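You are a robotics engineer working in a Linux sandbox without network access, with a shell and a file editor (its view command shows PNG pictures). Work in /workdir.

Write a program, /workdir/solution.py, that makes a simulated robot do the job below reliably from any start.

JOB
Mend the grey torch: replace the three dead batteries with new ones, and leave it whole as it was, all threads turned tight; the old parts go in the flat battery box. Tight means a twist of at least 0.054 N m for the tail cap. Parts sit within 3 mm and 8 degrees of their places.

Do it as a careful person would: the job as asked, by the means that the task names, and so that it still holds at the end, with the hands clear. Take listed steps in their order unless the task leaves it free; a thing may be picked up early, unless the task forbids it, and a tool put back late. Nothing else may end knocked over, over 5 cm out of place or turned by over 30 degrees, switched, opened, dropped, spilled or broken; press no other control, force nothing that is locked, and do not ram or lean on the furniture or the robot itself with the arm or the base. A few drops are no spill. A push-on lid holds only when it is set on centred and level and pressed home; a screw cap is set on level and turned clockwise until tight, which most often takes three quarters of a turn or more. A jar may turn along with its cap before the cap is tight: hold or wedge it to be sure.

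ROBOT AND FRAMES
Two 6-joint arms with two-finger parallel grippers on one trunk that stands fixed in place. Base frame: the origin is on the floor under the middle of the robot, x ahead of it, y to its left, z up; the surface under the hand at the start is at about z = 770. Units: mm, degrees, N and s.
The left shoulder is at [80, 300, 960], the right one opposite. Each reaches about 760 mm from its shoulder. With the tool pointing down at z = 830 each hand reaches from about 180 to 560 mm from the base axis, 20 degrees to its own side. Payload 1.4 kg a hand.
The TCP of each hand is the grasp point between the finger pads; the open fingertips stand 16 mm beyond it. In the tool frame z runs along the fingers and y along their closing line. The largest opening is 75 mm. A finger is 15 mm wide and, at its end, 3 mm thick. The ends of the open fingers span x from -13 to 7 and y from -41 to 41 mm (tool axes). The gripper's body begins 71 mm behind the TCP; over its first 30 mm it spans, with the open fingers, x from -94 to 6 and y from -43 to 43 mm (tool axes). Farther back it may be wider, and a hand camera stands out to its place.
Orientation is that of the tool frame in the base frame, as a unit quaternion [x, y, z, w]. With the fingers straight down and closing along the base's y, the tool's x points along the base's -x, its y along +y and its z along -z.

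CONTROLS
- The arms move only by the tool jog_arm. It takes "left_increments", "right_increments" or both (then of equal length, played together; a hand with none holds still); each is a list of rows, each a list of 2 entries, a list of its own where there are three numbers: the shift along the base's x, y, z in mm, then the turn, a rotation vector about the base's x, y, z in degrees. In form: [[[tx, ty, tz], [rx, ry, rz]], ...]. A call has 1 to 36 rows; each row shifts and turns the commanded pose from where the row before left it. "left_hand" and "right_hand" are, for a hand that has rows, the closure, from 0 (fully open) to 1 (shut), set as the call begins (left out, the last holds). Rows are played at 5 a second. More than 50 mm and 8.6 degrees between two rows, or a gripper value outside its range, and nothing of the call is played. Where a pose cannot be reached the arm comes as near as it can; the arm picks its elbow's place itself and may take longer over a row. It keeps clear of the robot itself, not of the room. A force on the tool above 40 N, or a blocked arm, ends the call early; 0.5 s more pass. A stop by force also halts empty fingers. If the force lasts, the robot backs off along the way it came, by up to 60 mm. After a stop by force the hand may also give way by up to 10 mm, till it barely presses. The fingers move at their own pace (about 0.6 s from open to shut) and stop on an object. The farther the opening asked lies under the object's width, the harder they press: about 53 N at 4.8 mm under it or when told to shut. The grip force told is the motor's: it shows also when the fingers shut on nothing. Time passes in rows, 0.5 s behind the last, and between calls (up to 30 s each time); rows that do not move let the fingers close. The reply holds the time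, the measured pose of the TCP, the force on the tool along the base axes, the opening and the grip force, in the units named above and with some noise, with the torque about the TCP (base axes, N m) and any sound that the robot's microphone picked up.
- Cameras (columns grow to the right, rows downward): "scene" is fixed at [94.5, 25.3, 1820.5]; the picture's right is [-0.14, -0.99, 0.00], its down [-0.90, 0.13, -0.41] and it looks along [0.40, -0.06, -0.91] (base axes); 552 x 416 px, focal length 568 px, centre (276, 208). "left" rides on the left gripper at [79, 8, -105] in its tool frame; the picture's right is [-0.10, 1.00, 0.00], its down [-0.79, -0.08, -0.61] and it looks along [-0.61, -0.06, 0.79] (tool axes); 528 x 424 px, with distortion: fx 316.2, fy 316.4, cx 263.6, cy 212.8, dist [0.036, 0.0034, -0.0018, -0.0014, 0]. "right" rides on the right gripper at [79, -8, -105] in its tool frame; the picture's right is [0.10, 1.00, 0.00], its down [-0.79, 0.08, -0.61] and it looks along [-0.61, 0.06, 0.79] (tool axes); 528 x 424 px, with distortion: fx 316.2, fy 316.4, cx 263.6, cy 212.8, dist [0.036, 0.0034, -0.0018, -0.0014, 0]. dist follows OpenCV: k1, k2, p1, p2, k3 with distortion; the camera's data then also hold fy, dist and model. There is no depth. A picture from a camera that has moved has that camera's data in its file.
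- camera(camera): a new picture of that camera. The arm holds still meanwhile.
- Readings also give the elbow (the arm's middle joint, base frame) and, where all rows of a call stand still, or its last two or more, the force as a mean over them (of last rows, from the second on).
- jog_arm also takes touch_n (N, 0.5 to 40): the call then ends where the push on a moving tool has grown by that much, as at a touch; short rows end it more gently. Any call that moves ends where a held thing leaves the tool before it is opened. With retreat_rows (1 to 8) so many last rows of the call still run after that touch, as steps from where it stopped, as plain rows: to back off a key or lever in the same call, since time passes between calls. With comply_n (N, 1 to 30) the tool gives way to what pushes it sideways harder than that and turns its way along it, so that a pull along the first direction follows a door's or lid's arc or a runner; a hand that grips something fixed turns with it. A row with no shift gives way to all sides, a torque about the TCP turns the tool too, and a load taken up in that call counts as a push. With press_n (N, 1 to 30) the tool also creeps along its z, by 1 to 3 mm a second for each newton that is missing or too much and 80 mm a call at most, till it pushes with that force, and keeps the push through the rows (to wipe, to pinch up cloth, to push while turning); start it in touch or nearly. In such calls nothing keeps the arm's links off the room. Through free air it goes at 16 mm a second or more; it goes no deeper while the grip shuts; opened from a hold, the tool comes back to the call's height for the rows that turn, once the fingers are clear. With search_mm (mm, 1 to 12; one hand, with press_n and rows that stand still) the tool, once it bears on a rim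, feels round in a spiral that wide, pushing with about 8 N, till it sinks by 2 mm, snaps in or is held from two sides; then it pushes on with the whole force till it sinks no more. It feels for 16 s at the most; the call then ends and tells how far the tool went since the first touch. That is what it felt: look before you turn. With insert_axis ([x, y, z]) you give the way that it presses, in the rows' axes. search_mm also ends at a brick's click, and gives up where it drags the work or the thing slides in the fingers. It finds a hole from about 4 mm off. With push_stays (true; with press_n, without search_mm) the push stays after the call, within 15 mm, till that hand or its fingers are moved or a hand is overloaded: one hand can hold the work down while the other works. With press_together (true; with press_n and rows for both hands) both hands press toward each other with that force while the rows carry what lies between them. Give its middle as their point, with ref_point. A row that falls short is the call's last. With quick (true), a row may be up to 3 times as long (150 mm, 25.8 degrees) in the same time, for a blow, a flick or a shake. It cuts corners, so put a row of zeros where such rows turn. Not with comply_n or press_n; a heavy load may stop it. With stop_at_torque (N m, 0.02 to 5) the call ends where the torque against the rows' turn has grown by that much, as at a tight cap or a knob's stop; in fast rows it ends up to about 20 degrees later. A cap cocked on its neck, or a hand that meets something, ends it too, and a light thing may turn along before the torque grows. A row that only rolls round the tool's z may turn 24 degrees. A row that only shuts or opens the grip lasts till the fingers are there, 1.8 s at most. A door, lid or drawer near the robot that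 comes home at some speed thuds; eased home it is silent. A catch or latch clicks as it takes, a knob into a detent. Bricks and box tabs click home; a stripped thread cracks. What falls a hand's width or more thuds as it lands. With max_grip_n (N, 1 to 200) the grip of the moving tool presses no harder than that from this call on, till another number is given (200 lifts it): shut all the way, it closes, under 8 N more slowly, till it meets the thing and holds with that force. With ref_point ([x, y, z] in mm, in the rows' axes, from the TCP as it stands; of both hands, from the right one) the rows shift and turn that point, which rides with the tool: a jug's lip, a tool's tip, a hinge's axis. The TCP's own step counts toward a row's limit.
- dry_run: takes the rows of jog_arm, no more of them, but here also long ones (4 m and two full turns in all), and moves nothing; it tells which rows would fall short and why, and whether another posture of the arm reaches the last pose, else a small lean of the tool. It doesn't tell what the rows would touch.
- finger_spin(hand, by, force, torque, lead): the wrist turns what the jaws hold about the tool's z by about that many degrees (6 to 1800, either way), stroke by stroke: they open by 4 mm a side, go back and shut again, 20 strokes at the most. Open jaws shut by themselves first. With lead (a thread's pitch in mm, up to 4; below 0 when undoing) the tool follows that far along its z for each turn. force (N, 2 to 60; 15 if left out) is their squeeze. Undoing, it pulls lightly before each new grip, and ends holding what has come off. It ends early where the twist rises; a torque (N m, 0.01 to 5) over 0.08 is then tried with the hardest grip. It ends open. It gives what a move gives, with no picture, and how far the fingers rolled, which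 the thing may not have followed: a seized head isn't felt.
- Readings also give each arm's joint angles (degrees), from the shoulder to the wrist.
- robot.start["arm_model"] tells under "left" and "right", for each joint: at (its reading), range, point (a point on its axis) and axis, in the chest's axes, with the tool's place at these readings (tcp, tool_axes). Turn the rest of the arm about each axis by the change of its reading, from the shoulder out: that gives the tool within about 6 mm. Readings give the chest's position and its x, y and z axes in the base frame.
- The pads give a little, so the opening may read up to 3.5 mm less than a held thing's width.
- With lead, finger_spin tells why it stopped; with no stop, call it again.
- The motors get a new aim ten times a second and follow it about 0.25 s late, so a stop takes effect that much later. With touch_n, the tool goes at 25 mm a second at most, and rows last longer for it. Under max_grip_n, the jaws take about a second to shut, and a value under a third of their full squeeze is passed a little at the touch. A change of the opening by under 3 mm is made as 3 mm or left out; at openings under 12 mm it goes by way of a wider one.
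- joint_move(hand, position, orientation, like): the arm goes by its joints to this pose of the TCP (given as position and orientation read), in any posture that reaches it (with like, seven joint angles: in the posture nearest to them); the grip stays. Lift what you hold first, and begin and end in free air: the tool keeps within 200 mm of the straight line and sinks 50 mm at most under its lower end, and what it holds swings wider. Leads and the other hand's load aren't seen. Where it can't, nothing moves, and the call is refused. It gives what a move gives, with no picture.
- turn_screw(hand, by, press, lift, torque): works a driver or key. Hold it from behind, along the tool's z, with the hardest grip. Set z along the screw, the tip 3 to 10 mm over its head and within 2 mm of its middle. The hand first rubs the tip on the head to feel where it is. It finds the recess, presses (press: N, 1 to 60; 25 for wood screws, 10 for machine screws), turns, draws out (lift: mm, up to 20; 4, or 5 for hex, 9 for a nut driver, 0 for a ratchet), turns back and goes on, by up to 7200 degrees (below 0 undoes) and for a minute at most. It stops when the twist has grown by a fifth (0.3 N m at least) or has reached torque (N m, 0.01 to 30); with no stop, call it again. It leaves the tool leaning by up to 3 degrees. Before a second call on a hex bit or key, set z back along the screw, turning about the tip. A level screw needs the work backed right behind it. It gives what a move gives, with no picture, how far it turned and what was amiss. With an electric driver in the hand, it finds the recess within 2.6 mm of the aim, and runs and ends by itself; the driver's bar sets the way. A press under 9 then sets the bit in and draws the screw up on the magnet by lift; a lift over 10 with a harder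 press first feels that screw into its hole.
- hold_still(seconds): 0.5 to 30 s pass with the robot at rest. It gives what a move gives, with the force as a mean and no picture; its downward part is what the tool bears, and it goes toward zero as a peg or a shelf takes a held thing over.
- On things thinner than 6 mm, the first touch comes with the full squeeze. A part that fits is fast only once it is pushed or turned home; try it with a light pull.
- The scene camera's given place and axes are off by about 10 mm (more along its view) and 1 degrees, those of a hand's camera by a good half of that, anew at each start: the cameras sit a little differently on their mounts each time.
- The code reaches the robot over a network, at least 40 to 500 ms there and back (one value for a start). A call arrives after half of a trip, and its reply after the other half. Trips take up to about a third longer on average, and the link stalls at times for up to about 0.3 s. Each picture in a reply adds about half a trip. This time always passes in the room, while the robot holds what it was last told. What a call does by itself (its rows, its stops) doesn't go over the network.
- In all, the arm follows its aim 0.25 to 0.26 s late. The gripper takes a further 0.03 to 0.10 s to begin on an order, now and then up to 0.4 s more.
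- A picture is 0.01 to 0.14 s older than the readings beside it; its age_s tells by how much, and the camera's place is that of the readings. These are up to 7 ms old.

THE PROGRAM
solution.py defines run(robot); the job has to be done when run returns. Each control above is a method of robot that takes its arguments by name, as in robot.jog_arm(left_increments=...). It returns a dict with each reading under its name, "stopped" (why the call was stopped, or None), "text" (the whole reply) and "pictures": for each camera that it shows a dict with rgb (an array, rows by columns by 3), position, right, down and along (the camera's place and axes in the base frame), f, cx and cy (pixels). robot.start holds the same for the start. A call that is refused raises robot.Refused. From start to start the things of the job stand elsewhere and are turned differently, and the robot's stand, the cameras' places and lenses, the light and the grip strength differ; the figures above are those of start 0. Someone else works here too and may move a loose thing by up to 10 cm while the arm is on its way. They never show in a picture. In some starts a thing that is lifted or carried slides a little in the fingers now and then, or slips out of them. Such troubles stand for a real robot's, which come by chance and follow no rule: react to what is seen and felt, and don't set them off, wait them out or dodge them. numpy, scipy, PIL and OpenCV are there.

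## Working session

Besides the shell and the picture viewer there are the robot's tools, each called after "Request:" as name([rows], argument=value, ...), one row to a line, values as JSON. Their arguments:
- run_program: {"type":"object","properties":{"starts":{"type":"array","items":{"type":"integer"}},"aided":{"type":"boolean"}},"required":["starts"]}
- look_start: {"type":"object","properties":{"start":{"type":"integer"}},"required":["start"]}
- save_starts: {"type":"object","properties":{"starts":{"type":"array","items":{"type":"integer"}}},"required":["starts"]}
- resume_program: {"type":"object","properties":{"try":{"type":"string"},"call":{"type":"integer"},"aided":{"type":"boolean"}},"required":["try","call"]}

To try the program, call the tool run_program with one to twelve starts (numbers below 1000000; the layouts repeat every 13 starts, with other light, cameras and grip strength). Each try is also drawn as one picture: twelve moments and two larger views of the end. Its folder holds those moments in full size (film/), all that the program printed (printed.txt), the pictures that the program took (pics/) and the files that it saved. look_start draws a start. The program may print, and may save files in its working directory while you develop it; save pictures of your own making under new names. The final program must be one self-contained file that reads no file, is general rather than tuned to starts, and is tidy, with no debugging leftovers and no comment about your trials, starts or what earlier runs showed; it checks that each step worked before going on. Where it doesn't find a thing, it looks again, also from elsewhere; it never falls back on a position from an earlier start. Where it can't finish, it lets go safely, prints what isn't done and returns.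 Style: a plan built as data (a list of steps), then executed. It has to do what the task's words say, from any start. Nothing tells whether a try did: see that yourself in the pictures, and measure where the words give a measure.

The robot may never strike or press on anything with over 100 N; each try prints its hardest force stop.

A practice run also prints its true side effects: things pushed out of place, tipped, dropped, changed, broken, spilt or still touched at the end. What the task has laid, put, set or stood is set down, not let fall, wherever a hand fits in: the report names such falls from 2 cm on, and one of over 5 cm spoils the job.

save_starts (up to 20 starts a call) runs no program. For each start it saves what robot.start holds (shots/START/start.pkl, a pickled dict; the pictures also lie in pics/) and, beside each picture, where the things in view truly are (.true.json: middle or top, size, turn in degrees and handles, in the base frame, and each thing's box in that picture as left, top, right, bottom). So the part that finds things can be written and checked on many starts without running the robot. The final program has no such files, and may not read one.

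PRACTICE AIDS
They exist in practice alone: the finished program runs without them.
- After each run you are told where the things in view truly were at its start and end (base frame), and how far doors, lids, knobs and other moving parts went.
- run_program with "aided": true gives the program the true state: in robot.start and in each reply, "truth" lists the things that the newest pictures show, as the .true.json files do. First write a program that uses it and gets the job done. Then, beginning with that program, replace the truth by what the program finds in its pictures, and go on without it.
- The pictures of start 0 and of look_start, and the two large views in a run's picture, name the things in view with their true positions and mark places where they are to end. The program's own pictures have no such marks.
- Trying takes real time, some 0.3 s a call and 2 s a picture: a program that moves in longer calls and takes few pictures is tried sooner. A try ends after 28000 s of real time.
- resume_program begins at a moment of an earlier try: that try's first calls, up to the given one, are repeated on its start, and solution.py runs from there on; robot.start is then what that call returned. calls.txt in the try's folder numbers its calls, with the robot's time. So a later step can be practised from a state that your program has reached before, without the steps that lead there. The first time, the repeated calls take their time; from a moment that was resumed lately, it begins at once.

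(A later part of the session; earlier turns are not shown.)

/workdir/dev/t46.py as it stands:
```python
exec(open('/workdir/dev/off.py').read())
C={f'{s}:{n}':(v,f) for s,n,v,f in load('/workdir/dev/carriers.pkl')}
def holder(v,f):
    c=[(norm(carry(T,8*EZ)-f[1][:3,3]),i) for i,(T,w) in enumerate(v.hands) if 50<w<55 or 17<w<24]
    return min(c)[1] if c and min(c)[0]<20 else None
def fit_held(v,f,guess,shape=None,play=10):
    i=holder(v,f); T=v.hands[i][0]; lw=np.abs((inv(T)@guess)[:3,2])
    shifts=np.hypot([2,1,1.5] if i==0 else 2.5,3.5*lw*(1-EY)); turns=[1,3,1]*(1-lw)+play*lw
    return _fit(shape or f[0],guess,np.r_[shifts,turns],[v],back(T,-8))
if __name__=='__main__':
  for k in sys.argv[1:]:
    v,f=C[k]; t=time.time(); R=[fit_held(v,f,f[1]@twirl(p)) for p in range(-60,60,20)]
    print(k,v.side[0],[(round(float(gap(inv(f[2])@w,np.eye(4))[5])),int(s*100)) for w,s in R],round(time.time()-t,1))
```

```bash
cd /workdir; cat src/62_motion.py src/64_handling.py
```

```text
    # -- keeping clear

    def clearance(self, postures, width=None, touched=None):
        """The room left around arms in the given postures, many at once. With touched, a list
        of things that are worked on, the fingers may meet those, the table and each other."""
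        balls = [arm.balls(q, arm.width if width is None or arm.load else width, arm.load)
                 for arm, q in postures.items()]
        resting = [place_balls(thing.at, thing.shape.balls) for thing in self.things
                   if thing.holder is None and thing not in (touched or [])]
        gaps = []
        for (body, tips), q in zip(balls, postures.values()):
            for part in (body, tips) if np.ndim(q) > 1 else ():
                gaps.append((self.room.distance(part[..., :3]) - part[..., 3]).min(-1))
                gaps += [ball_gap(part, np.vstack(resting))] if resting else []
                if part is body or touched is None:
                    gaps.append((part[..., 2] - part[..., 3]).min(-1) - self.room.top)
        if len(balls) == 2:
            pairs = list(itertools.product(*balls))
            gaps += [ball_gap(*pair) for pair in (pairs if touched is None else pairs[:3])]
        return np.min(gaps, 0)

    def choose(self, ranges, lay_out, width, touched, what):
        """The values within ranges that suit best.

        lay_out(*values) gives, for many values at once, a cost and a list of moments, each
        a dict of tool poses by arm. All moments have to be in reach and clear."""
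        def rate(values):
            cost, moments = lay_out(*values.T)
            moments = [{arm: arm.inverse(tool) for arm, tool in each.items()} for each in moments]
            margin = np.min([arm.margin(q) for each in moments for arm, q in each.items()], 0)
            way = sum(norm(q - arm.q) for arm, q in moments[0].items())
            cost = cost + shortfall(margin, 3, 14) + way / 300
            total = np.full(len(values), np.inf)
            for batch in np.array_split(np.argsort(cost), len(values) // 100):
                if cost[batch[0]] < np.sort(total)[9]:
                    room = np.min([self.clearance({arm: q[batch] for arm, q in each.items()},
                                                  width, touched) for each in moments], 0)
                    total[batch] = cost[batch] + shortfall(room, 1, 16)
            return total

        (low, high), random = np.array(ranges, float).T, self.random
        values = random.uniform(low, high, (min(200 * 3 ** len(ranges), 12000), len(ranges)))
        for scatter in (0.08, 0.05, 0.025, 0.012, 0):
            total = rate(values)
            best = values[np.argsort(total)[:10]]
            nearby = best + scatter * (high - low) * random.normal(size=(40,) + best.shape)
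            values = np.clip(np.vstack([best, *nearby]), low, high)
        print("  choose", what, best[0], round(total.min(), 2))  #D
        globals()["WHY"] = lambda v=best[0]: explain(self, lay_out, v, width, touched)  #D
        if total.min() >= UNFIT:
            WHY()  #D
            raise OutOfReach(f"there is no room or reach to {what}")
        return best[0]

    def travel(self, arm, goal):
        """Go to a pose through free air, by way of other postures where need be."""
        def route(*stops):
            stops = [start, *stops, end]
            return np.array([q for a, b in zip(stops, stops[1:]) for q in [a] + arm.swing(b, a)])

        def mouth_up(path):
            tools = arm.forward(path)
            axes = (tools @ arm.load.grip)[:, :3, 2]
            lifts = np.maximum(angle(axes, EZ) - 86, 0)[:, None] * unit(np.cross(axes, EZ))
            return arm.inverse(pose(tools[:, :3, 3], turn(lifts) @ tools[:, :3, :3]))

        def is_free(path, ample):
            path = np.linspace(path[:-1], path[1:], 3, axis=1).reshape(-1, 6)
            room = self.clearance({arm: path, arm.other: arm.other.true_q})
            way = np.r_[0, np.cumsum(norm(np.diff(path, axis=0)))]
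            needed = np.minimum(room[0] + 0.7 * way, room[-1] + 0.7 * (way[-1] - way))
            return (room + 2 > np.minimum(needed, ample)).all() and arm.margin(path).min() > -3

        start, end, random = arm.true_q, arm.solve(goal), self.random
        escapes = [[arm.inverse(moved(back(tool, away), [0, arm.sign * aside, rise]))
                    for away, aside, rise in grid([0, 40], [0, 50], [0, 40, 90])]
                   for tool in (arm.at, goal)]
        paths = [route()] + [route(*stops) for stops in itertools.product(*escapes)]
        for scatter in np.linspace(8, 30, 500):
            middle = random.normal(random.dirichlet([1, 1, 1]) @ [start, end, HOME], scatter)
            paths.append(route(random.choice(escapes[0]), middle, random.choice(escapes[1])))
        paths.sort(key=len)
        spills = arm.load is not None and arm.load.spills
        path = next((path for ample in (22, 6) for path in (map(mouth_up, paths) if spills else paths)
                     if is_free(path, ample)), None)
        if path is None:
            print("    way", start.round(), end.round(), self.clearance({arm: route(), arm.other: arm.other.true_q}).round())  #D
            raise Trouble(f"the {arm.side} hand finds no free way")
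        arm.follow(path[1:], 3)

    def make_way(self, arm, *goals):
        """Take an arm out of the way of the other one, which is to take the given poses."""
        def gaps(q):
            mine = np.concatenate(arm.balls(q, arm.width, arm.load), -2)
            return ball_gap(mine, np.concatenate(busy, -2).reshape(-1, 4))

        busy = arm.other.balls(arm.other.inverse(np.array(goals)), 50, arm.other.load)
        if gaps(arm.true_q) > 45:
            return
        if arm.load is None:
            return self.travel(arm, arm.forward(HOME))

        def aside(x, y, z, yaw):
            return pose(np.stack([x, y, z], -1), turn(np.multiply.outer(yaw, EZ)) @ arm.at[:3, :3])

        def lay_out(*values):
            tool = aside(*values)
            return (shortfall(gaps(arm.inverse(tool)), 45, 60) + self.room.peril(tool[:, :3, 3])
                    + norm(tool[:, :3, 3] - arm.at[:3, 3]) / 200), [{arm: tool}]

        self.travel(arm, aside(*self.choose([(200, 480), (-350, 350), (850, 980), (-60, 60)],
                                            lay_out, None, None, "make way")))

    def tilt_together(self, about, degrees):
        """Turn both hands as one, so that the z axis of the pose about rises, and back again."""
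        left, right = self.arms
        middle, start, relative = pose(about[:3, 3]), right.at, inv(right.at) @ left.at
        for share in 0.33, 0.67, 1, 0.67, 0.33, 0:
            tilt = spin(share * degrees * unit(np.cross(about[:3, 2], EZ)))
            goal = middle @ tilt @ inv(middle) @ start
            path = right.line([goal], 4)
            left.play(left.leading(left.solve(right.forward(path) @ relative)), 2,
                      right.leading(path))
            print("  tilt", TAP.n, gap(inv(right.at) @ left.at, relative))  #D
            left.settle(right.at @ relative, 2.5)

    def press(self, force, point, rows=3):
        """Have the left hand push on what the right one holds, and that one push back."""
        left, right = (np.linspace(arm.command, arm.q + arm.bias
                                   + arm.strain(arm.true_q, arm.sign * force, point), rows + 1)[1:]
                       for arm in self.arms)
        self.left.play(left, 2, right)

    def relax(self):
        self.press(np.zeros(3), np.zeros(3), 1)

    # -- finding things

    def look_at(self, arm, target, way, distance):
        """A picture of a place, taken as nearly along a given way as may be."""
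        def eye(across, along, roll, far):
            gaze = np.stack([across, along, -np.ones_like(roll)], -1)
            return back(frame(target, gaze, heading(roll)), far) @ inv(GAZE)

        def lay_out(*values):
            tool = eye(*values)
            height = carry(tool, TIP * EZ)[:, 2] - self.room.top
            return (angle((tool @ GAZE)[:, :3, 2], way) / 8 + np.abs(values[3] - distance) / 50
                    + shortfall(height, distance - 170, distance - 165)), [{arm: tool}]

        goal = eye(*self.choose([(-1, 1.5), (-1.2, 1.2), (-150, 150), (distance, distance + 90)],
                                lay_out, None, None, "look"))
        self.make_way(arm.other, goal, back(goal, -80))
        self.travel(arm, goal)
        return arm.look()

    def scan(self, arm, target, distance=310):
        """Pictures of a part of the table from three sides."""
        if arm.load is None and arm.width < 70:
            arm.jaws(75)
        target = np.r_[target[:2], self.room.top]
        outward = azimuth(target - arm.pivots[0])
        return [self.look_at(arm, target, heading(outward + side, -68), distance)
                for side in (-85, 0, 85)]

    def fit_resting(self, thing, guess, views, spread=4.0):
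        upright, play = abs(guess[2, 2]) > 0.7, thing.shape.play
        about = frame(guess[:3, 3], EZ, guess[:3, 0 if upright else 2])
        turns = [0.3, 0.3, play] if upright else [play, 1, spread]
        return fit_shape(thing.shape, guess, [spread, spread, 1.5] + turns, views, about)

    def spot(self, thing, views):
        """Search pictures for a resting thing, and note its place if it is there."""
        allowed = (MAP[..., 0] > self.room.edge) & self.room.before_card(MAP)
        for each in self.things:
            if each is not thing and each.holder is None:
                allowed &= norm((MAP - each.at[:3, 3])[..., :2]) > 9
        shape, top, guesses = thing.shape, self.room.top, []
        length = shape.high - shape.low
        if shape in (TORCH_SHAPE, CAP_SHAPE):
            guesses = [(back(where, shape.high), match) for where, match
                       in sightings(views, power_symbol, (9, 9), top + length, allowed, 3)]
        for where, match in sightings(views, thing.likeness, (length, 2 * shape.radius),
                                      top + shape.radius, allowed, 2):
            guesses += [(back(frame(where[:3, 3], way * where[:3, 0], EZ),
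                              (shape.low + shape.high) / 2), match) for way in (1, -1)]
        fits = [self.fit_resting(thing, guess, views) for guess, match in guesses if match > 0.2]
        print("  spot", thing.name, [round(float(m), 2) for _, m in guesses], [(w[:3, 3].round(), round(float(s), 2)) for w, s in fits])  #D
        axis = EZ if thing.at is None else thing.at[:3, 2]
        where, strength = max(fits, key=lambda fit: fit[1] + 0.1 * fit[0][:3, 2] @ axis,
                              default=(None, 0))
        if strength > FOUND:
            thing.seen_at(where)
        return strength > FOUND

    def find(self, thing):
        """Look for a resting thing where it was last, and then all over the table."""
        places = [] if thing.at is None else [thing.at[:2, 3]]
        for place in places + [(380, 200), (400, 20), (400, -160), (400, 370)]:
            arm = max(self.arms, key=lambda arm: arm.sign * place[1] + 200 * (arm.load is None))
            if self.spot(thing, self.scan(arm, place)):
                thing.phases = range(0, 360, 20) if thing.shape.fins else [0]
                return
        raise Lost(thing)

    def fit_held(self, thing, guess, views):
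        lengthwise = np.abs(thing.grip[:3, 2])
        own = views[0].side == thing.holder.side
        shifts = np.hypot([2, 1, 1.5] if own else 2.5, 3.5 * lengthwise * (1 - EY))
        turns = [1, 3, 1] * (1 - lengthwise) + 0.4 * thing.shape.play * lengthwise
        return fit_shape(thing.shape, guess, np.r_[shifts, turns], views, back(thing.holder.at, -8))

    def measure(self, thing, view, needed=True):
        """Correct a thing's pose from a picture in which it should be about where expected."""
        if thing.holder is None:
            fit, guess, least = self.fit_resting, thing.at, FOUND
        else:
            fit, guess, least = self.fit_held, thing.holder.at @ thing.squared(), FOUND / 2
        where, strength = max((fit(thing, guess @ twirl(phase), [view]) for phase in thing.phases),
                              key=lambda each: each[1])
        print("  measure", TAP.n, view.side[0], thing.name, gap(where, thing.at).round(1), round(float(strength), 2))  #D
        if strength > least:
            thing.seen_at(where)
            if thing.holder is None or thing.holder.side == view.side:
                thing.grip, thing.phases = thing.sighted, [0]
        elif needed:
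            raise Lost(thing)
        return strength > least

    def measure_both(self, *points):
        """Find how a point of the left hand's load stands to one of the right hand's load.
        Each camera counts for little along its own line of sight."""
        def places():
            return np.array([carry(arm.load.at, point) for arm, point in zip(self.arms, points)])

        spans, weights = [np.subtract(*places())], [np.eye(3) / 4 ** 2]
        for view in self.right.look(), self.left.look():
            if all([self.measure(arm.load, view, needed=False) for arm in self.arms]):
                rays = unit(places() - view.camera[:3, 3])
                spans.append(np.subtract(*places()))
                weights.append(inv(0.6 ** 2 * np.eye(3) + 3 ** 2 * rays.T @ rays))
        span = inv(sum(weights)) @ sum(map(np.dot, weights, spans))
        work = self.right.load
        print("  both", *[(s @ work.at[:3, :3]).round(1) for s in spans + [span]])  #D
        work.seen_at(moved(work.at, np.subtract(*places()) - span))

    # -- taking and leaving things

    def close_in(self, arm, thing, goal, within, distances=(55, 30, 0)):
        """Bring the open fingers around a thing by sight; goal() is the pose for that.
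        Returns the last picture."""
        self.travel(arm, back(goal(), distances[0]))
        self.measure(thing, arm.look())
        for here, there in zip(distances, distances[1:]):
            arm.settle(back(goal(), here), 6 if there else 4)
            arm.go(back(goal(), there), 3, pace=10)
            view = arm.look()
            self.measure(thing, view)
        arm.settle(goal(), within)
        return view

    def grip(self, arm, thing, grasp):
        if abs(arm.jaws(0, grasp.force) - grasp.width) > 3:
            print("  grip", arm.width)  #D
            arm.jaws(grasp.opening)
            arm.back_off(40)
            raise Trouble(f"the {arm.side} hand got no proper hold of the {thing.name}")
        print("  grip", TAP.n, thing.name, arm.width)  #D
        thing.grasp = grasp

    def tips_above_table(self, tool, width):
        tips = grid([-6, 5], [-width / 2 - 3, width / 2 + 3], [TIP])
        return shortfall(carry(tool, tips)[..., 2].min(-1) - self.room.top, 0, 2)

    def pick(self, arm, thing, grasp, cost=no_cost):
        """Lift a resting thing. cost(where, tool) tells which grips are to be preferred."""
        def lay_out(swivel, share):
            tool = aim(thing.at, grasp.grip(share), swivel)
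            return (cost(thing.at, tool) + angle((tool + tool @ GAZE)[:, :3, 2], -EZ) / 40
                    + self.tips_above_table(tool, grasp.opening),
                    [{arm: each} for each in (tool, back(tool, 55), raised(tool, 40))])

        swivel, share = self.choose([(-180, 180), (0, 1)], lay_out, grasp.opening, [thing],
                                    f"pick up the {thing.name}")

        def goal():
            return aim(thing.at, grasp.grip(share), swivel)

        self.make_way(arm.other, goal(), back(goal(), 70))
        arm.jaws(grasp.opening)
        self.close_in(arm, thing, goal, grasp.within)
        self.grip(arm, thing, grasp)
        thing.pass_to(arm)
        arm.go(raised(arm.at, 40), pace=6)

    def put_down(self, arm, cost=no_cost):
        """Set an arm's load, if any, on bare table. cost(where) tells which spots are best."""
        def lay_out(x, y, rise, bearing, swivel, share):
            where = placed(x, y, height, bearing, 90 * upright)
            tool = aim(raised(where, np.maximum(rise, 0)), thing.grip, swivel)
            later = aim(where, thing.usual.grip(share), swivel * upright)
            return (cost(where) + self.crowding(thing, where) + 5 * np.abs(tool[:, 2, 1])
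                    + self.tips_above_table(raised(tool, 2), arm.width + 12) + np.maximum(rise, 0),
                    [{arm: each} for each in (tool, back(tool, 55), raised(tool, 40))]
                    + [{thing.taker: later}, {thing.taker: back(later, 55)}])

        thing = arm.load
        if thing is None:
            return
        upright = thing.usual in UPRIGHT and bool(thing.grip[2, 2] < -0.3)
        height = self.room.top + (-thing.shape.low if upright else thing.shape.radius)
        x, y, rise, bearing, swivel, _ = self.choose(
            [(self.room.edge, 520), (-220, 420), (-20, 10), (-180, 180),
             (-180, 180) if upright else (-12, 12), (0, 1)],
            lay_out, thing.usual.opening, [thing], f"set down the {thing.name}")
        where = placed(x, y, height + max(rise, 0), bearing, 90 * upright)
        self.set_down(arm, aim(where, thing.grip, swivel))

    def crowding(self, thing, where):
        """A cost for leaving a thing near others, or where it may roll off the table."""
        balls = place_balls(where, thing.shape.balls)
        gaps = [(self.room.leeway(balls[..., :3]) - balls[..., 3]).min(-1)]
        gaps += [ball_gap(balls, place_balls(each.at, each.shape.balls)) - 8
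                 for each in self.things if each is not thing and each.holder is None]
        brink = np.maximum(self.room.edge + 110 - where[:, 0, 3], 0) / 60
        return shortfall(np.min(gaps, 0), 8, 40) + brink + np.abs(where[:, 1, 2])

    def set_down(self, arm, goal):
        """Lower the load to the tool pose goal. The fingers first fence it in till it is still."""
        thing = arm.load
        self.make_way(arm.other, goal, back(goal, 70))
        self.travel(arm, raised(goal, 35))
        where = goal @ thing.grip
        self.check_grip(arm)
        goal = where @ inv(thing.grip)
        arm.go(raised(goal, 5), 1.5, pace=8)
        arm.settle(raised(goal, 0.5), 0.8, tries=5)
        thing.pass_to(None)
        width = arm.width
        arm.jaws(width + 5)
        arm.play([], 6)
        arm.jaws(min(width + 16, 75))
        arm.back_off(50)
        self.measure(thing, arm.look())

    def check_grip(self, arm):
        """Look how the load lies in the fingers."""
        self.measure(arm.load, arm.look(), needed=False)

    def meet(self, thing, poses, what, cost=no_cost, slope=(-70, 70), tilts=(0,)):
        """Take a held thing to where the other hand can work on it, also after some tilts.

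        poses(where, swivel, share) lists the poses that this hand has to take if the thing is
        at where. swivel and share are free to choose; the best ones are returned."""
        def holding(x, y, z, bearing, elevation, swivel, tilt=0):
            return aim(placed(x, y, z, bearing, elevation + tilt), thing.grip, swivel)

        def lay_out(*values):
            tools = [holding(*values[:6], tilt) for tilt in tilts]
            moments = [{arm: tool, arm.other: other} for tool in tools
                       for other in poses(tool @ thing.grip, *values[6:])]
            (tool, other), where = moments[0].values(), tools[0] @ thing.grip
            moments += [{arm: each[arm], arm.other: back(each[arm.other], 55)}
                        for each in (moments[0], moments[len(moments) // len(tilts) - 1])]
            backhanded = 6 * np.maximum(arm.other.sign * other[:, 1, 2], 0)
            return (self.room.peril(where[:, :3, 3]) + backhanded + cost(where, other),
                    moments + [{arm: back(tool, 45)}])

        arm = thing.holder
        values = self.choose(
            [(max(self.room.edge, 220), 440), (-120, 140), (850, 1000), (-180, 180), slope,
             (-100, 100), (-180, 180), (0, 1)], lay_out, 45, [each.load for each in self.arms], what)
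        tool = holding(*values[:6])
        self.make_way(arm.other, tool)
        self.travel(arm, tool)
        arm.settle(tool, 2)
        self.check_grip(arm)
        return values[6:]

    def hand_over(self, thing, grasp, cost=no_cost):
        def poses(where, swivel, share):
            return [aim(where, grasp.grip(share), swivel)]

        giver, taker = thing.holder, thing.holder.other
        choice = self.meet(thing, poses, f"hand over the {thing.name}", cost)
        taker.jaws(grasp.opening)
        self.close_in(taker, thing, lambda: poses(thing.at, *choice)[0], grasp.within)
        self.grip(taker, thing, grasp)
        thing.pass_to(taker)
        self.let_go(giver)

    def let_go(self, arm):
        """Leave a thing to the other hand."""
        self.relax()
        arm.jaws(min(arm.width + 20, 75))
        arm.back_off(45)

    def bring_near(self, thing, arm):
        """Lift a thing in whatever way it allows, and set it down where it is easy to take."""
        def cost(where, tool):
            return 6 * (inv(tool) @ where)[:, 2, 2] * (usual in UPRIGHT)

        shape, usual = thing.shape, thing.usual
        anyhow = Grasp((shape.low + shape.high) / 2, TIP - shape.radius / 2, [(-180, 180)],
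                       usual.opening, usual.width, usual.force)
        for helper in arm, arm.other:
            self.put_down(helper)
            with suppress(OutOfReach):
                self.pick(helper, thing, anyhow, cost)
                return self.put_down(helper)

    def hold(self, arm, thing, grasp, cost=no_cost):
        """See to it that an arm has a thing in a certain grasp."""
        if arm.load is thing and thing.grasp is grasp:
            return
        self.put_down(arm)
        if thing.holder is not None:
            return self.hand_over(thing, grasp, cost)
        try:
            self.pick(arm, thing, grasp, cost)
        except OutOfReach:
            self.bring_near(thing, arm)
            raise

    def recover(self, trouble):
        """Part the hands, and look for what has slipped from them or is not where it was."""
        if self.room is None:
            return
        if isinstance(trouble, Lost) and trouble.thing.holder is None:
            self.missing.add(trouble.thing)
        self.left.held_width = self.right.held_width = 0
        self.relax()
        for arm in self.arms:
            if arm.load is not None and arm.width < 4:
                self.missing.add(arm.load)
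                arm.load.pass_to(None)
        for arm in sorted(self.arms, key=lambda arm: arm.load is not None):
            if arm.load is None:
                arm.jaws(min(arm.width + 6, 75))
            if self.clearance({arm: arm.true_q[None], arm.other: arm.other.true_q}) < 12:
                if arm.load is not None and arm.other.load is None:
                    arm.go(raised(arm.at, 40), pace=8)
                else:
                    arm.back_off(45)
        for arm in self.arms:
            if arm.load is not None and arm.width < arm.load.grasp.width - 5:
                self.put_down(arm)
            arm.held_width = arm.width
        for thing in list(self.missing):
            self.find(thing)
            self.missing.remove(thing)
```

```bash
cd /workdir; cat dev/harness.py dev/all.py; cat dev/t49.py dev/t53.py dev/t54.py
```

```text
# ---- development harness
import pickle,time,os,traceback
np.set_printoptions(precision=2,suppress=True,linewidth=200)
class Tap:
    def __init__(s,robot,n=0): s.rb=robot; s.start=robot.start; s.n=n; s.log=[]; s.things=robot.start.get('truth',[]); s.truth={t['name']:t for t in s.things}; s.t=0
    def __getattr__(s,name):
        def f(**kw):
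            r=getattr(s.rb,name)(**kw); s.n+=1; s.t=r.get('time',s.t)
            if r.get('truth'): s.things=r['truth']; s.truth.update({t['name']:t for t in s.things})
            extra=[l for l in r['text'].split('\n') if not l.startswith(('time','left_','right_','chest','taken','left joints allow','right joints allow','head pan','stops so far'))]
            if r['stopped'] or extra: print('  !',s.n,name,r['stopped'],[e[:150] for e in extra])
            s.log.append((s.n,name,kw,{k:v for k,v in r.items() if k not in('pictures','truth')})); return r
        return f
    def tr(s,*names):
        for t in s.things:
            if t['name'] in names: print('    T',t['name'],t.get('centre',t.get('top')),'yaw',t.get('yaw'),'tilt',t.get('tilt'),t.get('foot_top_z',''),t.get('now',''))
    def rel(s,name):
        T={t['name']:t for t in s.things}
        try: print('    T rel',name,(np.subtract(T[name]['centre'],T['torch']['centre'])@frame([0,0,0],-np.array(T['grey torch zoom head']['axis']),EZ)[:3,:3]).round(1))
        except KeyError: pass
def _vget(v): return {k:x for k,x in v.__dict__.items() if k not in('colour','tone','grey','free')}|{'_free':np.packbits(v.free>0)}
def _vset(v,d):
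    if isinstance(d.get('hands'),dict): d['hands']=list(d['hands'].values())
    v.loads=[]; v.__dict__.update(d); v.free=np.unpackbits(v.__dict__.pop('_free')).reshape(v.rgb.shape[:2])
View.__getstate__,View.__setstate__=_vget,_vset
import types,copyreg
class Pk(pickle.Pickler):
    def persistent_id(s,o):
        if isinstance(o,Tap): return 'TAP'
        if isinstance(o,(Grasp,Shape)):
            for k,x in list(globals().items()):
                if x is o and k.isupper(): return k
        if isinstance(o,(type,types.FunctionType)) and globals().get(o.__name__) is o and o.__module__==Tap.__module__: return o.__name__
class Up(pickle.Unpickler):
    def persistent_load(s,p): return globals().get(p)
def dump(o,f):
    with open(f,'wb') as h: Pk(h).dump(o)
def load(f): return Up(open(f,'rb')).load()
VIEWS={}; _look=Arm.look
def look(a,*p,**k):
    v=_look(a,*p,**k); v.n=TAP.n; v.truth=TAP.things; v.tag='/'.join(f.name for f in traceback.extract_stack()[-5:-1]); VIEWS[v.n]=v; flush(7); return v
def flush(keep):
    with open('views.pkl','ab') as h:
        while len(VIEWS)>keep: n=min(VIEWS); Pk(h).dump({n:VIEWS.pop(n)})
Arm.look=look
_fit=fit_shape
def fit_shape(shape,guess,spread,views,about=None):
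    r=_fit(shape,guess,spread,views,about)
    views[-1].__dict__.setdefault('fits',[]).append((shape,guess,*r)); return r
def explain(s,lay_out,v,width,touched):
    c,ms=lay_out(*np.array([v],float).T); print('    cost',np.round(c,2),np.round(v,1))
    for m in ms:
        q={a:a.inverse(t) for a,t in m.items()}
        print('     ',[(a.side,x[0].round(),a.margin(x)[0].round()) for a,x in q.items()],'room',s.clearance(q,width,touched).round(1))
def mark(tag=''):
    import resource
    if JOB.things: JOB.survey=[]
    if tag!='end': JOB.last_step=tag
    dump(JOB,f'state_{TAP.n}.pkl'); print(f'== mark {TAP.n} t={TAP.t:.0f} {tag}',time.strftime('%H:%M'),resource.getrusage(0).ru_maxrss//1024,'MB')
def whole(j,until=None):
    plan=make_plan(j); names=[p[0] for p in plan]; last=getattr(j,'last_step',None)
    for st in plan[names.index(last)+1 if last in names else 0:]:
        if not carry_out(j,*st): print('FAILED',st[0]); return
        if st[0]==until or os.path.exists('/workdir/STOP'): return
def refresh(J):
    C=globals().get('Job',Body); fresh=C.__new__(C); J.__class__=C
    class R0: start=pickle.load(open('/workdir/shots/1/start.pkl','rb'))
    fresh.__init__(R0)
    for o,f in zip([J]+J.arms,[fresh]+fresh.arms):
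        o.__dict__.pop('band',0)
        for k,x in f.__dict__.items(): o.__dict__.setdefault(k,x)
    for k,x in J.__dict__.items():
        for t in (x if isinstance(x,list) else [x]):
            if isinstance(t,Thing):
                if hasattr(t,'taker'): t.taker=getattr(J,t.taker.side)
                t.__dict__.setdefault('sighted',t.grip)
                for kk,xx in fresh.cap.__dict__.items(): t.__dict__.setdefault(kk,xx)
    for a in J.arms: a.twists[:,:3,:3]=np.cross(np.eye(3),a.axes[:,None]); a.twists[:,:3,3]=np.cross(a.pivots,a.axes)
    J.carrier.shape=carrier_shape(J.paints)
    J.left.other,J.right.other=J.right,J.left; return J
def dev(robot,main,resume):
    global TAP,JOB
    TAP=Tap(robot,resume[1] if resume else 0); import sys; out=sys.stdout; sys.stdout=open('log.txt','w',buffering=1)
    if resume: JOB=refresh(load(f'/workdir/runs/{resume[0]}/state_{resume[1]}.pkl'))
    else: JOB=globals().get('Job',Body)(TAP)
    try: main(JOB)
    except Exception: print(traceback.format_exc()); print(traceback.format_exc()[-200:],file=out)
    finally: mark('end'); flush(0); dump(TAP.log,'log.pkl'); sys.stdout=out
def show(a,tag=''): print(tag,'#',TAP.n,a.side,a.at[:3,3],'q',a.q.round(1),'F',a.force,'M',a.moment,'w',a.width)
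def main(j): whole(j)
MAIN=__name__=='__main__'; __name__='x'; exec(open('/workdir/dev/t46.py').read())
import warnings; warnings.simplefilter('ignore')
ACROSS=np.arange(-20,20.1,.25)
def covered(v,points,shape,start=0.6):
    eye=v.camera[:3,3]; sight=points[...,None,:]+unit(eye-points)[...,None,:]*np.r_[start:25:1,25:100:3][:,None]; hid=np.zeros(sight.shape[:-1],bool)
    for T,w in v.hands: hid|=in_hand(carry(inv(T),sight),w)
    for o,pl in v.loads:
        if not o.fins: hid|=o.holds(carry(inv(pl),sight))
    return hid.any(-1)
def section(cells,phases,far):
    """labels [phase, s]: 0 none, 1..3 fins, 4 red, 5 white"""
    s=np.arange(-14,14.1,.25); way=unit(np.c_[0*s-far,s]); way=way[:,0]+1j*way[:,1]
    discs=[(c*1.07,4.8,{'red':4,'white':5}[p]) for c,p in cells]+[(r*np.exp(1j*np.radians(60+120*k)),.55,k+1-.5*(r>10.9)) for k in range(3) for r in np.arange(0.5,11.1,.5)]
    c,r,lab=map(np.array,zip(*discs))
    rel=(c*np.exp(1j*np.radians(phases))[:,None,None]-far)/way[:,None]
    half=r*r-rel.imag**2; dist=np.where(half>0,rel.real-np.sqrt(np.abs(half)),np.inf)
    return np.where(np.isfinite(dist.min(-1)),lab[dist.argmin(-1)],0)
def bands(v,shape,where,phases,sig=2.5,psig=1e3,slopes=(0,),span=(-17,17),W=(1,.6,.12,.3),full=False):
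    eye=v.camera[:3,3]; F=frame(where[:3,3],where[:3,2],eye-where[:3,3]); far=carry(inv(F),eye)[0]; p0=azimuth((inv(F)@where)[:3,0])
    L=section([(x+1j*y,p) for x,y,_,_,_,p in shape.rods if p],p0+phases,far)
    cell,fin=L>3,(L>0)&(L<4); d=lambda a:np.diff(a.astype(float),axis=1,append=0)
    inner=d(cell)*(d(L>0)==0); outer=np.abs(d(L>0)); crease=(d(L)!=0)*(d(fin)==0)*fin
    best=[]
    for slope in slopes:
        G=F@spin(slope*EX); P=carry(G,grid([0],ACROSS,np.linspace(*span,24))).reshape(len(ACROSS),-1,3)
        c=v.values(v.tone-v.ground,P); c[covered(v,P,shape,2)]=np.nan; m=consensus(c.swapaxes(0,1)); m[np.isfinite(c[...,0]).sum(1)<4]=np.nan
        step=np.roll(m,-3,0)-np.roll(m,2,0); soft=lambda x,k:np.sign(x)*np.log1p(np.abs(x)/k)
        rise=soft(step[:,0],.25); edge=soft(norm(step),.15); red=np.clip((m[:,0]-m[:,1]-.3)/.2,-1,1)
        tot=0
        for T,f in (inner,W[0]*rise),(np.abs(inner),-.45*W[0]+0*rise),(outer,W[1]*(edge-.5)),(crease,W[3]*(edge-.5)),((L==4)*1.-(L==5)-.7*(L==0),W[2]*red/4+W[2]/8):
            tot=tot+T@np.lib.stride_tricks.sliding_window_view(np.nan_to_num(f),L.shape[1]).T
        sh=np.arange(-6,6.1,.25); tot=tot-.15*(sh/sig)**2-.15*(phases[:,None]/psig)**2-.15*(slope/3)**2
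        i,j=np.unravel_index(tot.argmax(),tot.shape); best.append((tot[i,j],G@pose(sh[j]*EY)@twirl(p0+phases[i]),phases[i],sh[j],slope,tot.max(1),L[i]))
    return max(best,key=lambda b:b[0])
def picture(v,r):
    W=r[1]; F=frame(W[:3,3],W[:3,2],v.camera[:3,3]-W[:3,3]); P=carry(F,grid([0],np.arange(-18,18,1/6),np.arange(-17,17,.5))).reshape(216,-1,3)
    im=sample(v.rgb,v.project(P)).swapaxes(0,1); col=np.uint8([[0,60,0],[30,30,30],[60,60,60],[0,0,0],[255,0,0],[255,255,255]])[np.pad(np.ceil(r[6]).astype(int),16)]
    g=np.full((50,216,3),255,np.uint8); cv2.polylines(g,[np.c_[np.linspace(0,215,len(r[5])),2+(r[5].max()-r[5])*12].astype(np.int32)],False,0); g[:,108]=(0,0,255); g[14,::4]=0
    return np.pad(np.vstack([im,cv2.resize(col[None],(216,12),interpolation=0),g]),((0,3),(0,4),(0,0)))
def start(v,f):
    i=holder(v,f); T=v.hands[i][0]; g=inv(T)@f[1]; return f[1],i==0
if MAIN:
    ims=[];Lb=[]
    for k in sys.argv[1:]:
        v,f=C[k]; t=time.time(); W,own=start(v,f); r=bands(v,f[0],W,np.arange(-180,180,4),2.5,1e3,(-1,0,1) if own else (-4,-2,0,2,4)); ims.append(picture(v,r)); Lb.append(f'{k}{v.side[0]} {r[0]:.1f} {r[2]} {r[3]:.1f}')
    print(time.time()-t); sheet(ims,7,labels=Lb,gam=.55)
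MAIN53=__name__=='__main__'; __name__='x'; exec(open('/workdir/dev/t49.py').read())
SH=np.arange(-6,6.1,.25)
def feats(v,shape,G,span=(-17,17)):
    P=carry(G,grid([0],ACROSS,np.linspace(*span,24))).reshape(len(ACROSS),-1,3)
    c=v.values(v.tone-v.ground,P); c[covered(v,P,shape,2)]=np.nan; m=consensus(c.swapaxes(0,1)); m[np.isfinite(c[...,0]).sum(1)<4]=np.nan
    step=np.roll(m,-3,0)-np.roll(m,2,0); R=m[:,0]; red=m[:,0]-m[:,1]; top=np.nanpercentile(R[32:-32],90)
    return dict(rise=np.arcsinh(step[:,0]/.25),drd=np.arcsinh((step[:,0]-step[:,1])/.2),edge=np.arcsinh(norm(step)/.15),red=np.clip(red/.6,0,1),rel=np.clip(R-top,-2,.2),
        lit=np.clip(m[:,2],-1,1.5),dent=np.arcsinh((np.roll(red,5)+np.roll(red,-5)-2*red)/.3),line=np.arcsinh((np.roll(m[:,2],4)+np.roll(m[:,2],-4)-2*m[:,2])/.3),one=1+0*R),np.nansum(step**2)
def maps(L):
    cell,fin=L>3,(L>0)&(L<4); d=lambda a:np.diff(a.astype(float),axis=1,append=0); out=d(L>0); rim=L%1>0
    near=cv2.dilate(np.abs(out),np.ones((1,7)))>0; inner=d(cell)*~near
    return dict(inner=inner,ainner=abs(inner),dred=d(L==4),ocell=d(cell)*near,outer=abs(out),crease=(d(np.ceil(L))!=0)*(d(fin)==0)*fin,Red=(L==4)/10,White=(L==5)/10,Fin=fin/10,Rim=rim*~near/4)
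PAIRS=[p.split('*') for p in 'inner*rise ainner*one dred*drd ocell*rise outer*edge crease*edge crease*one Red*red Red*rel Red*one White*red White*rel White*lit White*one Fin*red Fin*rel Fin*lit Fin*edge Fin*one Rim*dent Rim*line'.split()]
def table(v,shape,where,phases,slopes):
    eye=v.camera[:3,3]; F=frame(where[:3,3],where[:3,2],eye-where[:3,3]); far=carry(inv(F),eye)[0]; p0=azimuth((inv(F)@where)[:3,0])
    L=section([(x+1j*y,p) for x,y,_,_,_,p in shape.rods if p],p0+phases,far); M=maps(L)
    slope,(f,_)=max(((s,feats(v,shape,F@spin(s*EX))) for s in slopes),key=lambda x:x[1][1])
    return np.float32([M[a]@np.lib.stride_tricks.sliding_window_view(np.nan_to_num(f[b]),L.shape[1]).T for a,b in PAIRS]),F@spin(slope*EX),p0,L,slope
def absphase(v,f,W):
    T,w=v.hands[holder(v,f)]; x=(inv(T)@W)[...,:3,0]; return wrap(np.degrees(np.arctan2(x[...,2],x[...,0]))-25 if w>40 else np.degrees(np.arctan2(x[...,1],-x[...,2])),120)
def slopes(own): return (-3,-1.5,0,1.5,3) if own else (-6,-4,-2,0,2,4,6)
def true_shape(k):
    s,n=k.split(':'); sh=C[k][1][0]
    if s=='14' and int(n)>413: return Shape(*[r for r in sh.rods if not(r[5] and r[0]>6)],fins=sh.fins)
    return sh
LAB={'13':[(255,-40),(282,-46),(302,-14),(404,-6)],'14':[(241,8),(268,-5),(291,-18),(386,-23)],'17':[(312,58),(346,-22),(463,-18)],'18':[(250,None),(283,55),(376,-58)],'20':[(294,-40),(432,-39)],
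 '21':[(245,-40),(276,-50),(405,-13),(420,None),(452,-15),(480,4),(502,0)],'23':[(267,2),(379,6)],'25':[(256,2),(376,0)]}
exec(open('/workdir/dev/lab2.py').read())
def label(k): s,n=k.split(':'); return next((p for m,p in LAB[s] if int(n)<=m),None)
PH=np.arange(-60,60,3)
if MAIN53:
    D={}
    for k,(v,f) in C.items():
        if holder(v,f) is None or (label(k) is None and k[:2]!='14'): continue
        W,own=start(v,f); X,G,p0,L,_=table(v,true_shape(k),W,PH,slopes(own)); D[k]=(X,absphase(v,f,G@twirl(p0+PH)),label(k),v.side[0],v.hands[holder(v,f)][1]>40)
    pickle.dump((PAIRS,D),open('/workdir/dev/tab.pkl','wb'))
import pickle,sys,numpy as np
from scipy.optimize import minimize
from scipy.special import logsumexp as lse
PAIRS,D=pickle.load(open('/workdir/dev/tab.pkl','rb')); SH=np.arange(-6,6.1,.25); wrap=lambda d:(d+60)%120-60
use=[i for i,p in enumerate(PAIRS) if '*'.join(p) not in sys.argv[1:]]; T=[d for d in D.values() if d[2] is not None]
X=np.array([d[0][use] for d in T]); pr=-.5*(SH/2.5)**2; lab=np.array([-.5*(wrap(d[1]-d[2])/4)**2 for d in T])[...,None]
def f(w):
    s=np.einsum('k,nkps->nps',np.float32(w),X)+pr; a=lse(s,(1,2),keepdims=True); b=lse(s+lab,(1,2),keepdims=True)
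    return (a-b).sum()+.7*w@w,np.einsum('nps,nkps->k',np.float32(np.exp(s-a)-np.exp(s+lab-b)),X)+1.4*w
w0=np.array([{'inner*rise':1,'outer*edge':.6,'Red*red':.5}.get('*'.join(PAIRS[i]),0.) for i in use]); r=minimize(f,w0,jac=True,method='L-BFGS-B'); w=r.x
print(round(r.fun,1),{'*'.join(PAIRS[i]):round(float(x),2) for i,x in zip(use,w)}); E=[];last=None
for k,(x,ph,l,side,ends) in D.items():
    s=lse(np.einsum('k,kps->ps',w,x[use])+pr,1); p=np.exp(s-s.max()); z=(p*np.exp(3j*np.radians(ph))).sum()/p.sum(); e=np.degrees(np.angle(z))/3; sd=np.degrees(np.sqrt(-2*np.log(abs(z))))/3
    if l is not None: E.append(wrap(e-l))
    if l is None or abs(E[-1])>9:
        if (k[:2],ends)!=last: print('\n',k[:2],'ends' if ends else 'waist',end=': ')
        last=(k[:2],ends); print(f'{k[3:]}{side} {e:.0f}±{sd:.0f}'+('' if l is None else f'[{l}]'),end='  ')
print('\nrms',np.sqrt(np.mean(np.square(E))),len(E))
```

```bash
cd /workdir; cat sv.py fv.py lg sm; cat dev/t46.py; sed -n '/fetch new cell 1/,$p' runs/044_start25/log.txt | head -60
```

```text
#!/usr/bin/env python3
# sv.py run [size scale cols] n...   views of a run -> v/a.png (size 0 = whole)
exec(open('/workdir/dev/off.py').read())
sheet([np.zeros((8,8,3))]); V=views(sys.argv[1]); size,sc,cols=int(sys.argv[2]),float(sys.argv[3]),int(sys.argv[4]); K=sorted(V); ns=[]
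for a in sys.argv[5:] or [':']:
    if ':' in a: ns+=eval(f'K[{a}]')
    elif '..' in a: lo,hi=map(int,a.split('..')); ns+=[k for k in K if lo<=k<=hi]
    else: ns.append(int(a))
sheet([crop(V[n],None,size,sc) if size else cv2.resize(V[n].rgb,None,fx=sc,fy=sc,interpolation=cv2.INTER_AREA) for n in ns],cols,labels=[f'{n}{V[n].side[0]}' for n in ns])
#!/usr/bin/env python3
# fv.py run size scale cols n...   views with their fits -> v/a.png
exec(open('/workdir/dev/off.py').read())
V=views(sys.argv[1]); size,sc,cols=int(sys.argv[2]),float(sys.argv[3]),int(sys.argv[4]); K=sorted(V); ns=[]
for a in sys.argv[5:] or [':']:
    if ':' in a: ns+=eval(f'K[{a}]')
    elif '..' in a: lo,hi=map(int,a.split('..')); ns+=[k for k in K if lo<=k<=hi]
    else: ns.append(int(a))
ims=[];L=[]
for n in ns:
    v=V[n]; F=getattr(v,'fits',[]); best={}
    for f in F:
        if f[3]>=best.get(id(f[0]),f)[3]: best[id(f[0])]=f
    F=list(best.values())
    ims.append(crop(v,F[-1][2][:3,3] if F else carry(v.tool,8*EZ),size,sc,[Outline(f[0],f[2],v,2).points for f in F])); L.append(f'{n}{v.side[0]} '+' '.join(f'{f[3]:.2f}' for f in F))
sheet(ims,cols,labels=L)
#!/bin/bash
# lg [run]  -> log of a run
d=$(ls -d /workdir/runs/${1:-0}* | tail -1); [ -z "$1" ] && d=$(ls -d /workdir/runs/* | tail -1); sed 's/  */ /g; s/array//g' $d/log.txt
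#!/bin/bash
# sm run -> troubles of all starts
for d in /workdir/runs/$1*; do echo "--- $(basename $d)"; grep -E '^[a-z][^:\[]*: |FAILED|Error' $d/log.txt | cut -c1-${2:-130} | uniq -c | sed 's/  */ /g'; grep '== mark' $d/log.txt | tail -2 | cut -c9- | tr '\n' '|'; echo; done
exec(open('/workdir/dev/off.py').read())
C={f'{s}:{n}':(v,f) for s,n,v,f in load('/workdir/dev/carriers.pkl')}
def holder(v,f):
    c=[(norm(carry(T,8*EZ)-f[1][:3,3]),i) for i,(T,w) in enumerate(v.hands) if 50<w<55 or 17<w<24]
    return min(c)[1] if c and min(c)[0]<20 else None
def fit_held(v,f,guess,shape=None,play=10):
    i=holder(v,f); T=v.hands[i][0]; lw=np.abs((inv(T)@guess)[:3,2])
    shifts=np.hypot([2,1,1.5] if i==0 else 2.5,3.5*lw*(1-EY)); turns=[1,3,1]*(1-lw)+play*lw
    return _fit(shape or f[0],guess,np.r_[shifts,turns],[v],back(T,-8))
if __name__=='__main__':
  for k in sys.argv[1:]:
    v,f=C[k]; t=time.time(); R=[fit_held(v,f,f[1]@twirl(p)) for p in range(-60,60,20)]
    print(k,v.side[0],[(round(float(gap(inv(f[2])@w,np.eye(4))[5])),int(s*100)) for w,s in R],round(time.time()-t,1))
== mark 347 t=625 fetch new cell 1 20:11 1475 MB
  askew [1.73]
  choose pick up the new cell [2.11 0.1 ] 0.61
  ! 348 jog_arm None ['head pan, tilt: [-6.7, 59.0]']
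  ! 349 jog_arm None ['head pan, tilt: [-6.7, 59.0]']
  measure 350 l new cell [ 1.9 -0.4 -0.7 -0.   0.6 -0.3] 1.29
  ! 351 jog_arm None ['head pan, tilt: [-6.7, 59.0]']
  measure 352 l new cell [ 1.1 -0.1 -0.8  0.   0.3  0.2] 1.31
  ! 353 jog_arm None ['head pan, tilt: [-6.7, 59.0]']
  measure 354 l new cell [-0.  -0.2 -0.2  0.   0.1 -0. ] 1.27
  ! 355 jog_arm None ['head pan, tilt: [-6.7, 59.0]']
  ! 356 jog_arm None ['head pan, tilt: [-6.7, 59.0]']
  ! 357 jog_arm None ['head pan, tilt: [-6.7, 59.0]']
  ! 358 jog_arm None ['head pan, tilt: [-6.7, 59.0]']
  grip 358 new cell 9.1
  ! 359 jog_arm None ['head pan, tilt: [-6.7, 59.0]']
  measure 360 l new cell [-0.  -0.1 -0.2 -0.   0.1 -0.1] 1.08
  choose put in a cell [ 262.01  -60.92  891.13 -159.56   10.9   -78.79    3.38    0.57] 1.92
  ! 361 jog_arm None ['head pan, tilt: [-6.7, 59.0]']
  ! 362 jog_arm None ['head pan, tilt: [-6.7, 59.0]']
  ! 363 jog_arm None ['head pan, tilt: [-6.7, 59.0]']
  measure 364 r carrier [-5.4  2.4 -2.2  5.   1.4 -1.5] 0.72
  ! 365 jog_arm None ['head pan, tilt: [-6.7, 59.0]']
  ! 366 jog_arm None ['head pan, tilt: [-6.7, 59.0]']
  measure 367 l carrier [ 1.5 -1.6  3.8 -9.4 -4.1  2.5] 0.73
  ! 368 jog_arm None ['head pan, tilt: [-6.7, 59.0]']
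  ! 369 jog_arm None ['head pan, tilt: [-6.7, 59.0]']
  ! 370 jog_arm None ['head pan, tilt: [-6.7, 59.0]']
  measure 371 l carrier [ 0.2  0.7  0.9 13.5  5.6 -2.7] 0.7
  ! 372 jog_arm None ['head pan, tilt: [-6.7, 59.0]']
  ! 373 jog_arm None ['head pan, tilt: [-6.7, 59.0]']
  ! 374 jog_arm None ['head pan, tilt: [-6.7, 59.0]']
  measure 376 r new cell [ 1.3  0.2 -2.1 -0.2  0.5 -0.2] 1.19
  measure 376 r carrier [-1.7  1.  -5.  -4.  -1.3  0.4] 0.72
  measure 376 l new cell [-1.2 -1.2  2.3 -0.3 -0.  -0.7] 0.93
  measure 376 l carrier [ 0.4 -3.   4.5 -5.7 -2.8  1.4] 0.91
  both [-12.8 -18.1   2.2] [-16.5 -16.3   0.3] [-14.7 -17.9   0.8] [-14.7 -17.9   0.4]
  ! 377 jog_arm None ['head pan, tilt: [-6.7, 59.0]']
  ! 378 jog_arm None ['head pan, tilt: [-6.7, 59.0]']
  ! 379 jog_arm None ['head pan, tilt: [-6.7, 59.0]']
  ! 380 jog_arm None ['head pan, tilt: [-6.7, 59.0]']
  ! 381 jog_arm None ['head pan, tilt: [-6.7, 59.0]']
  ! 382 jog_arm None ['head pan, tilt: [-6.7, 59.0]']
  ! 383 jog_arm None ['head pan, tilt: [-6.7, 59.0]']
  ! 384 jog_arm None ['head pan, tilt: [-6.7, 59.0]']
  ! 385 jog_arm None ['head pan, tilt: [-6.7, 59.0]']
  measure 386 r carrier [-0.5  3.8 -3.5 10.3  4.5 -2. ] 0.81
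  proud 386 [  8.54   0.02 -17.54   4.54   0.02  22.26] 0.6101809191901305
  ! 387 jog_arm None ['head pan, tilt: [-6.7, 59.0]']
put in new cell 1: a new cell does not go into its slot
  TROUBLE 387 ['carry_out', 'seat_cell']
  ! 388 jog_arm None ['head pan, tilt: [-6.7, 59.0]']
  ! 389 jog_arm None ['head pan, tilt: [-6.7, 59.0]']
  askew [4.03]
  measure 390 l new cell [-0.4  0.1 -0.4 -0.8  1.4 -1.5] 0.88
  choose put in a cell [ 265.14  -48.21  874.33 -158.11   13.54  -73.94  -91.85    0.81] 1.19
  ! 391 jog_arm None ['head pan, tilt: [-6.7, 59.0]']
  ! 392 jog_arm None ['head pan, tilt: [-6.7, 59.0]']
  ! 393 jog_arm None ['head pan, tilt: [-6.7, 59.0]']
  ! 394 jog_arm None ['head pan, tilt: [-6.7, 59.0]']
```

```bash
cd /workdir; sed -i "s#sed 's/  \*/ /g; s/array//g' \$d/log.txt#grep -v 'head pan' \$d/log.txt | sed 's/  */ /g; s/array//g'#" lg; ./lg 044_start25 | sed -n '/TROUBLE 387/,$p' | grep -E 'proud|TROUBLE|put in|both' | head -30; ./sv.py 044_start25 190 2 4 376..520
```

```text
 TROUBLE 387 ['carry_out', 'seat_cell']
 choose put in a cell [ 265.14 -48.21 874.33 -158.11 13.54 -73.94 -91.85 0.81] 1.19
 both [-13.2 -17.1 2.1] [-21.5 -12.4 1.5] [-14.7 -16.2 1.2] [-15.1 -16.5 1. ]
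 proud 419 [ 10.24 -0.13 -17.37 6.15 -0.15 22.42] 1.1468339248414172
put in new cell 1: a new cell does not go into its slot
 TROUBLE 420 ['carry_out', 'seat_cell']
 choose put in a cell [ 258.38 -26.67 896.56 -159.04 14.1 -78.92 -46.32 0.48] 1.58
 both [-11.4 -18.7 2.4] [-15.7 -19.2 1.4] [-10.3 -17.6 2.9] [-11.7 -20.1 0.9]
 proud 450 [ 5.55 0.12 -16.89 4.97 0.13 23.11] 0.9557173395274758
 proud 463 [ 4.01 0.06 -17.88 0.73 0.09 21.99] 1.304820687075218
 proud 474 [ 4.06 0. -17.86 1.43 0. 22.05] 1.3549941298995072
 proud 487 [ 4.02 -0.29 -17.61 2.42 -0.36 22.36] 1.0522974059229921
put in new cell 1: the new cell is not where it should be
 TROUBLE 487 ['carry_out', 'seat_cell', 'press_home']
 choose put in a cell [ 258.26 -9.08 875.95 -154. 15.47 -83.12 -153.35 0.66] 1.89
 both [-10.5 -19.4 3.6] [-13.2 -18.7 2.9] [-10.3 -19.7 2.6] [-10.4 -19.9 2.6]
 proud 555 [ 6.49 0.01 -20.86 6.61 0.02 19.14] 0.9800526920561078
 proud 572 [ 3.22 -0.03 -16.55 0.5 -0.04 23.35] 1.2181962807365854
 proud 582 [ 3.17 -0.03 -16.61 0.68 -0.03 23.31] 1.1433650097587378
 proud 595 [ 2.69 -0.03 -16.65 0.92 -0.05 23.31] 1.54205495629466
put in new cell 1: the new cell is not where it should be
 TROUBLE 595 ['carry_out', 'seat_cell', 'press_home']
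put in new cell 1: the right hand fell short
 TROUBLE 623 ['carry_out', 'seat_cell', 'hold', 'bring_near', 'put_down', 'set_down', 'back_off', 'follow', 'play']
put in new cell 1: the carrier is not where it should be
 TROUBLE 632 ['carry_out', 'seat_cell', 'present_slot', 'hold', 'pick', 'close_in', 'measure']
FAILED put in new cell 1
```

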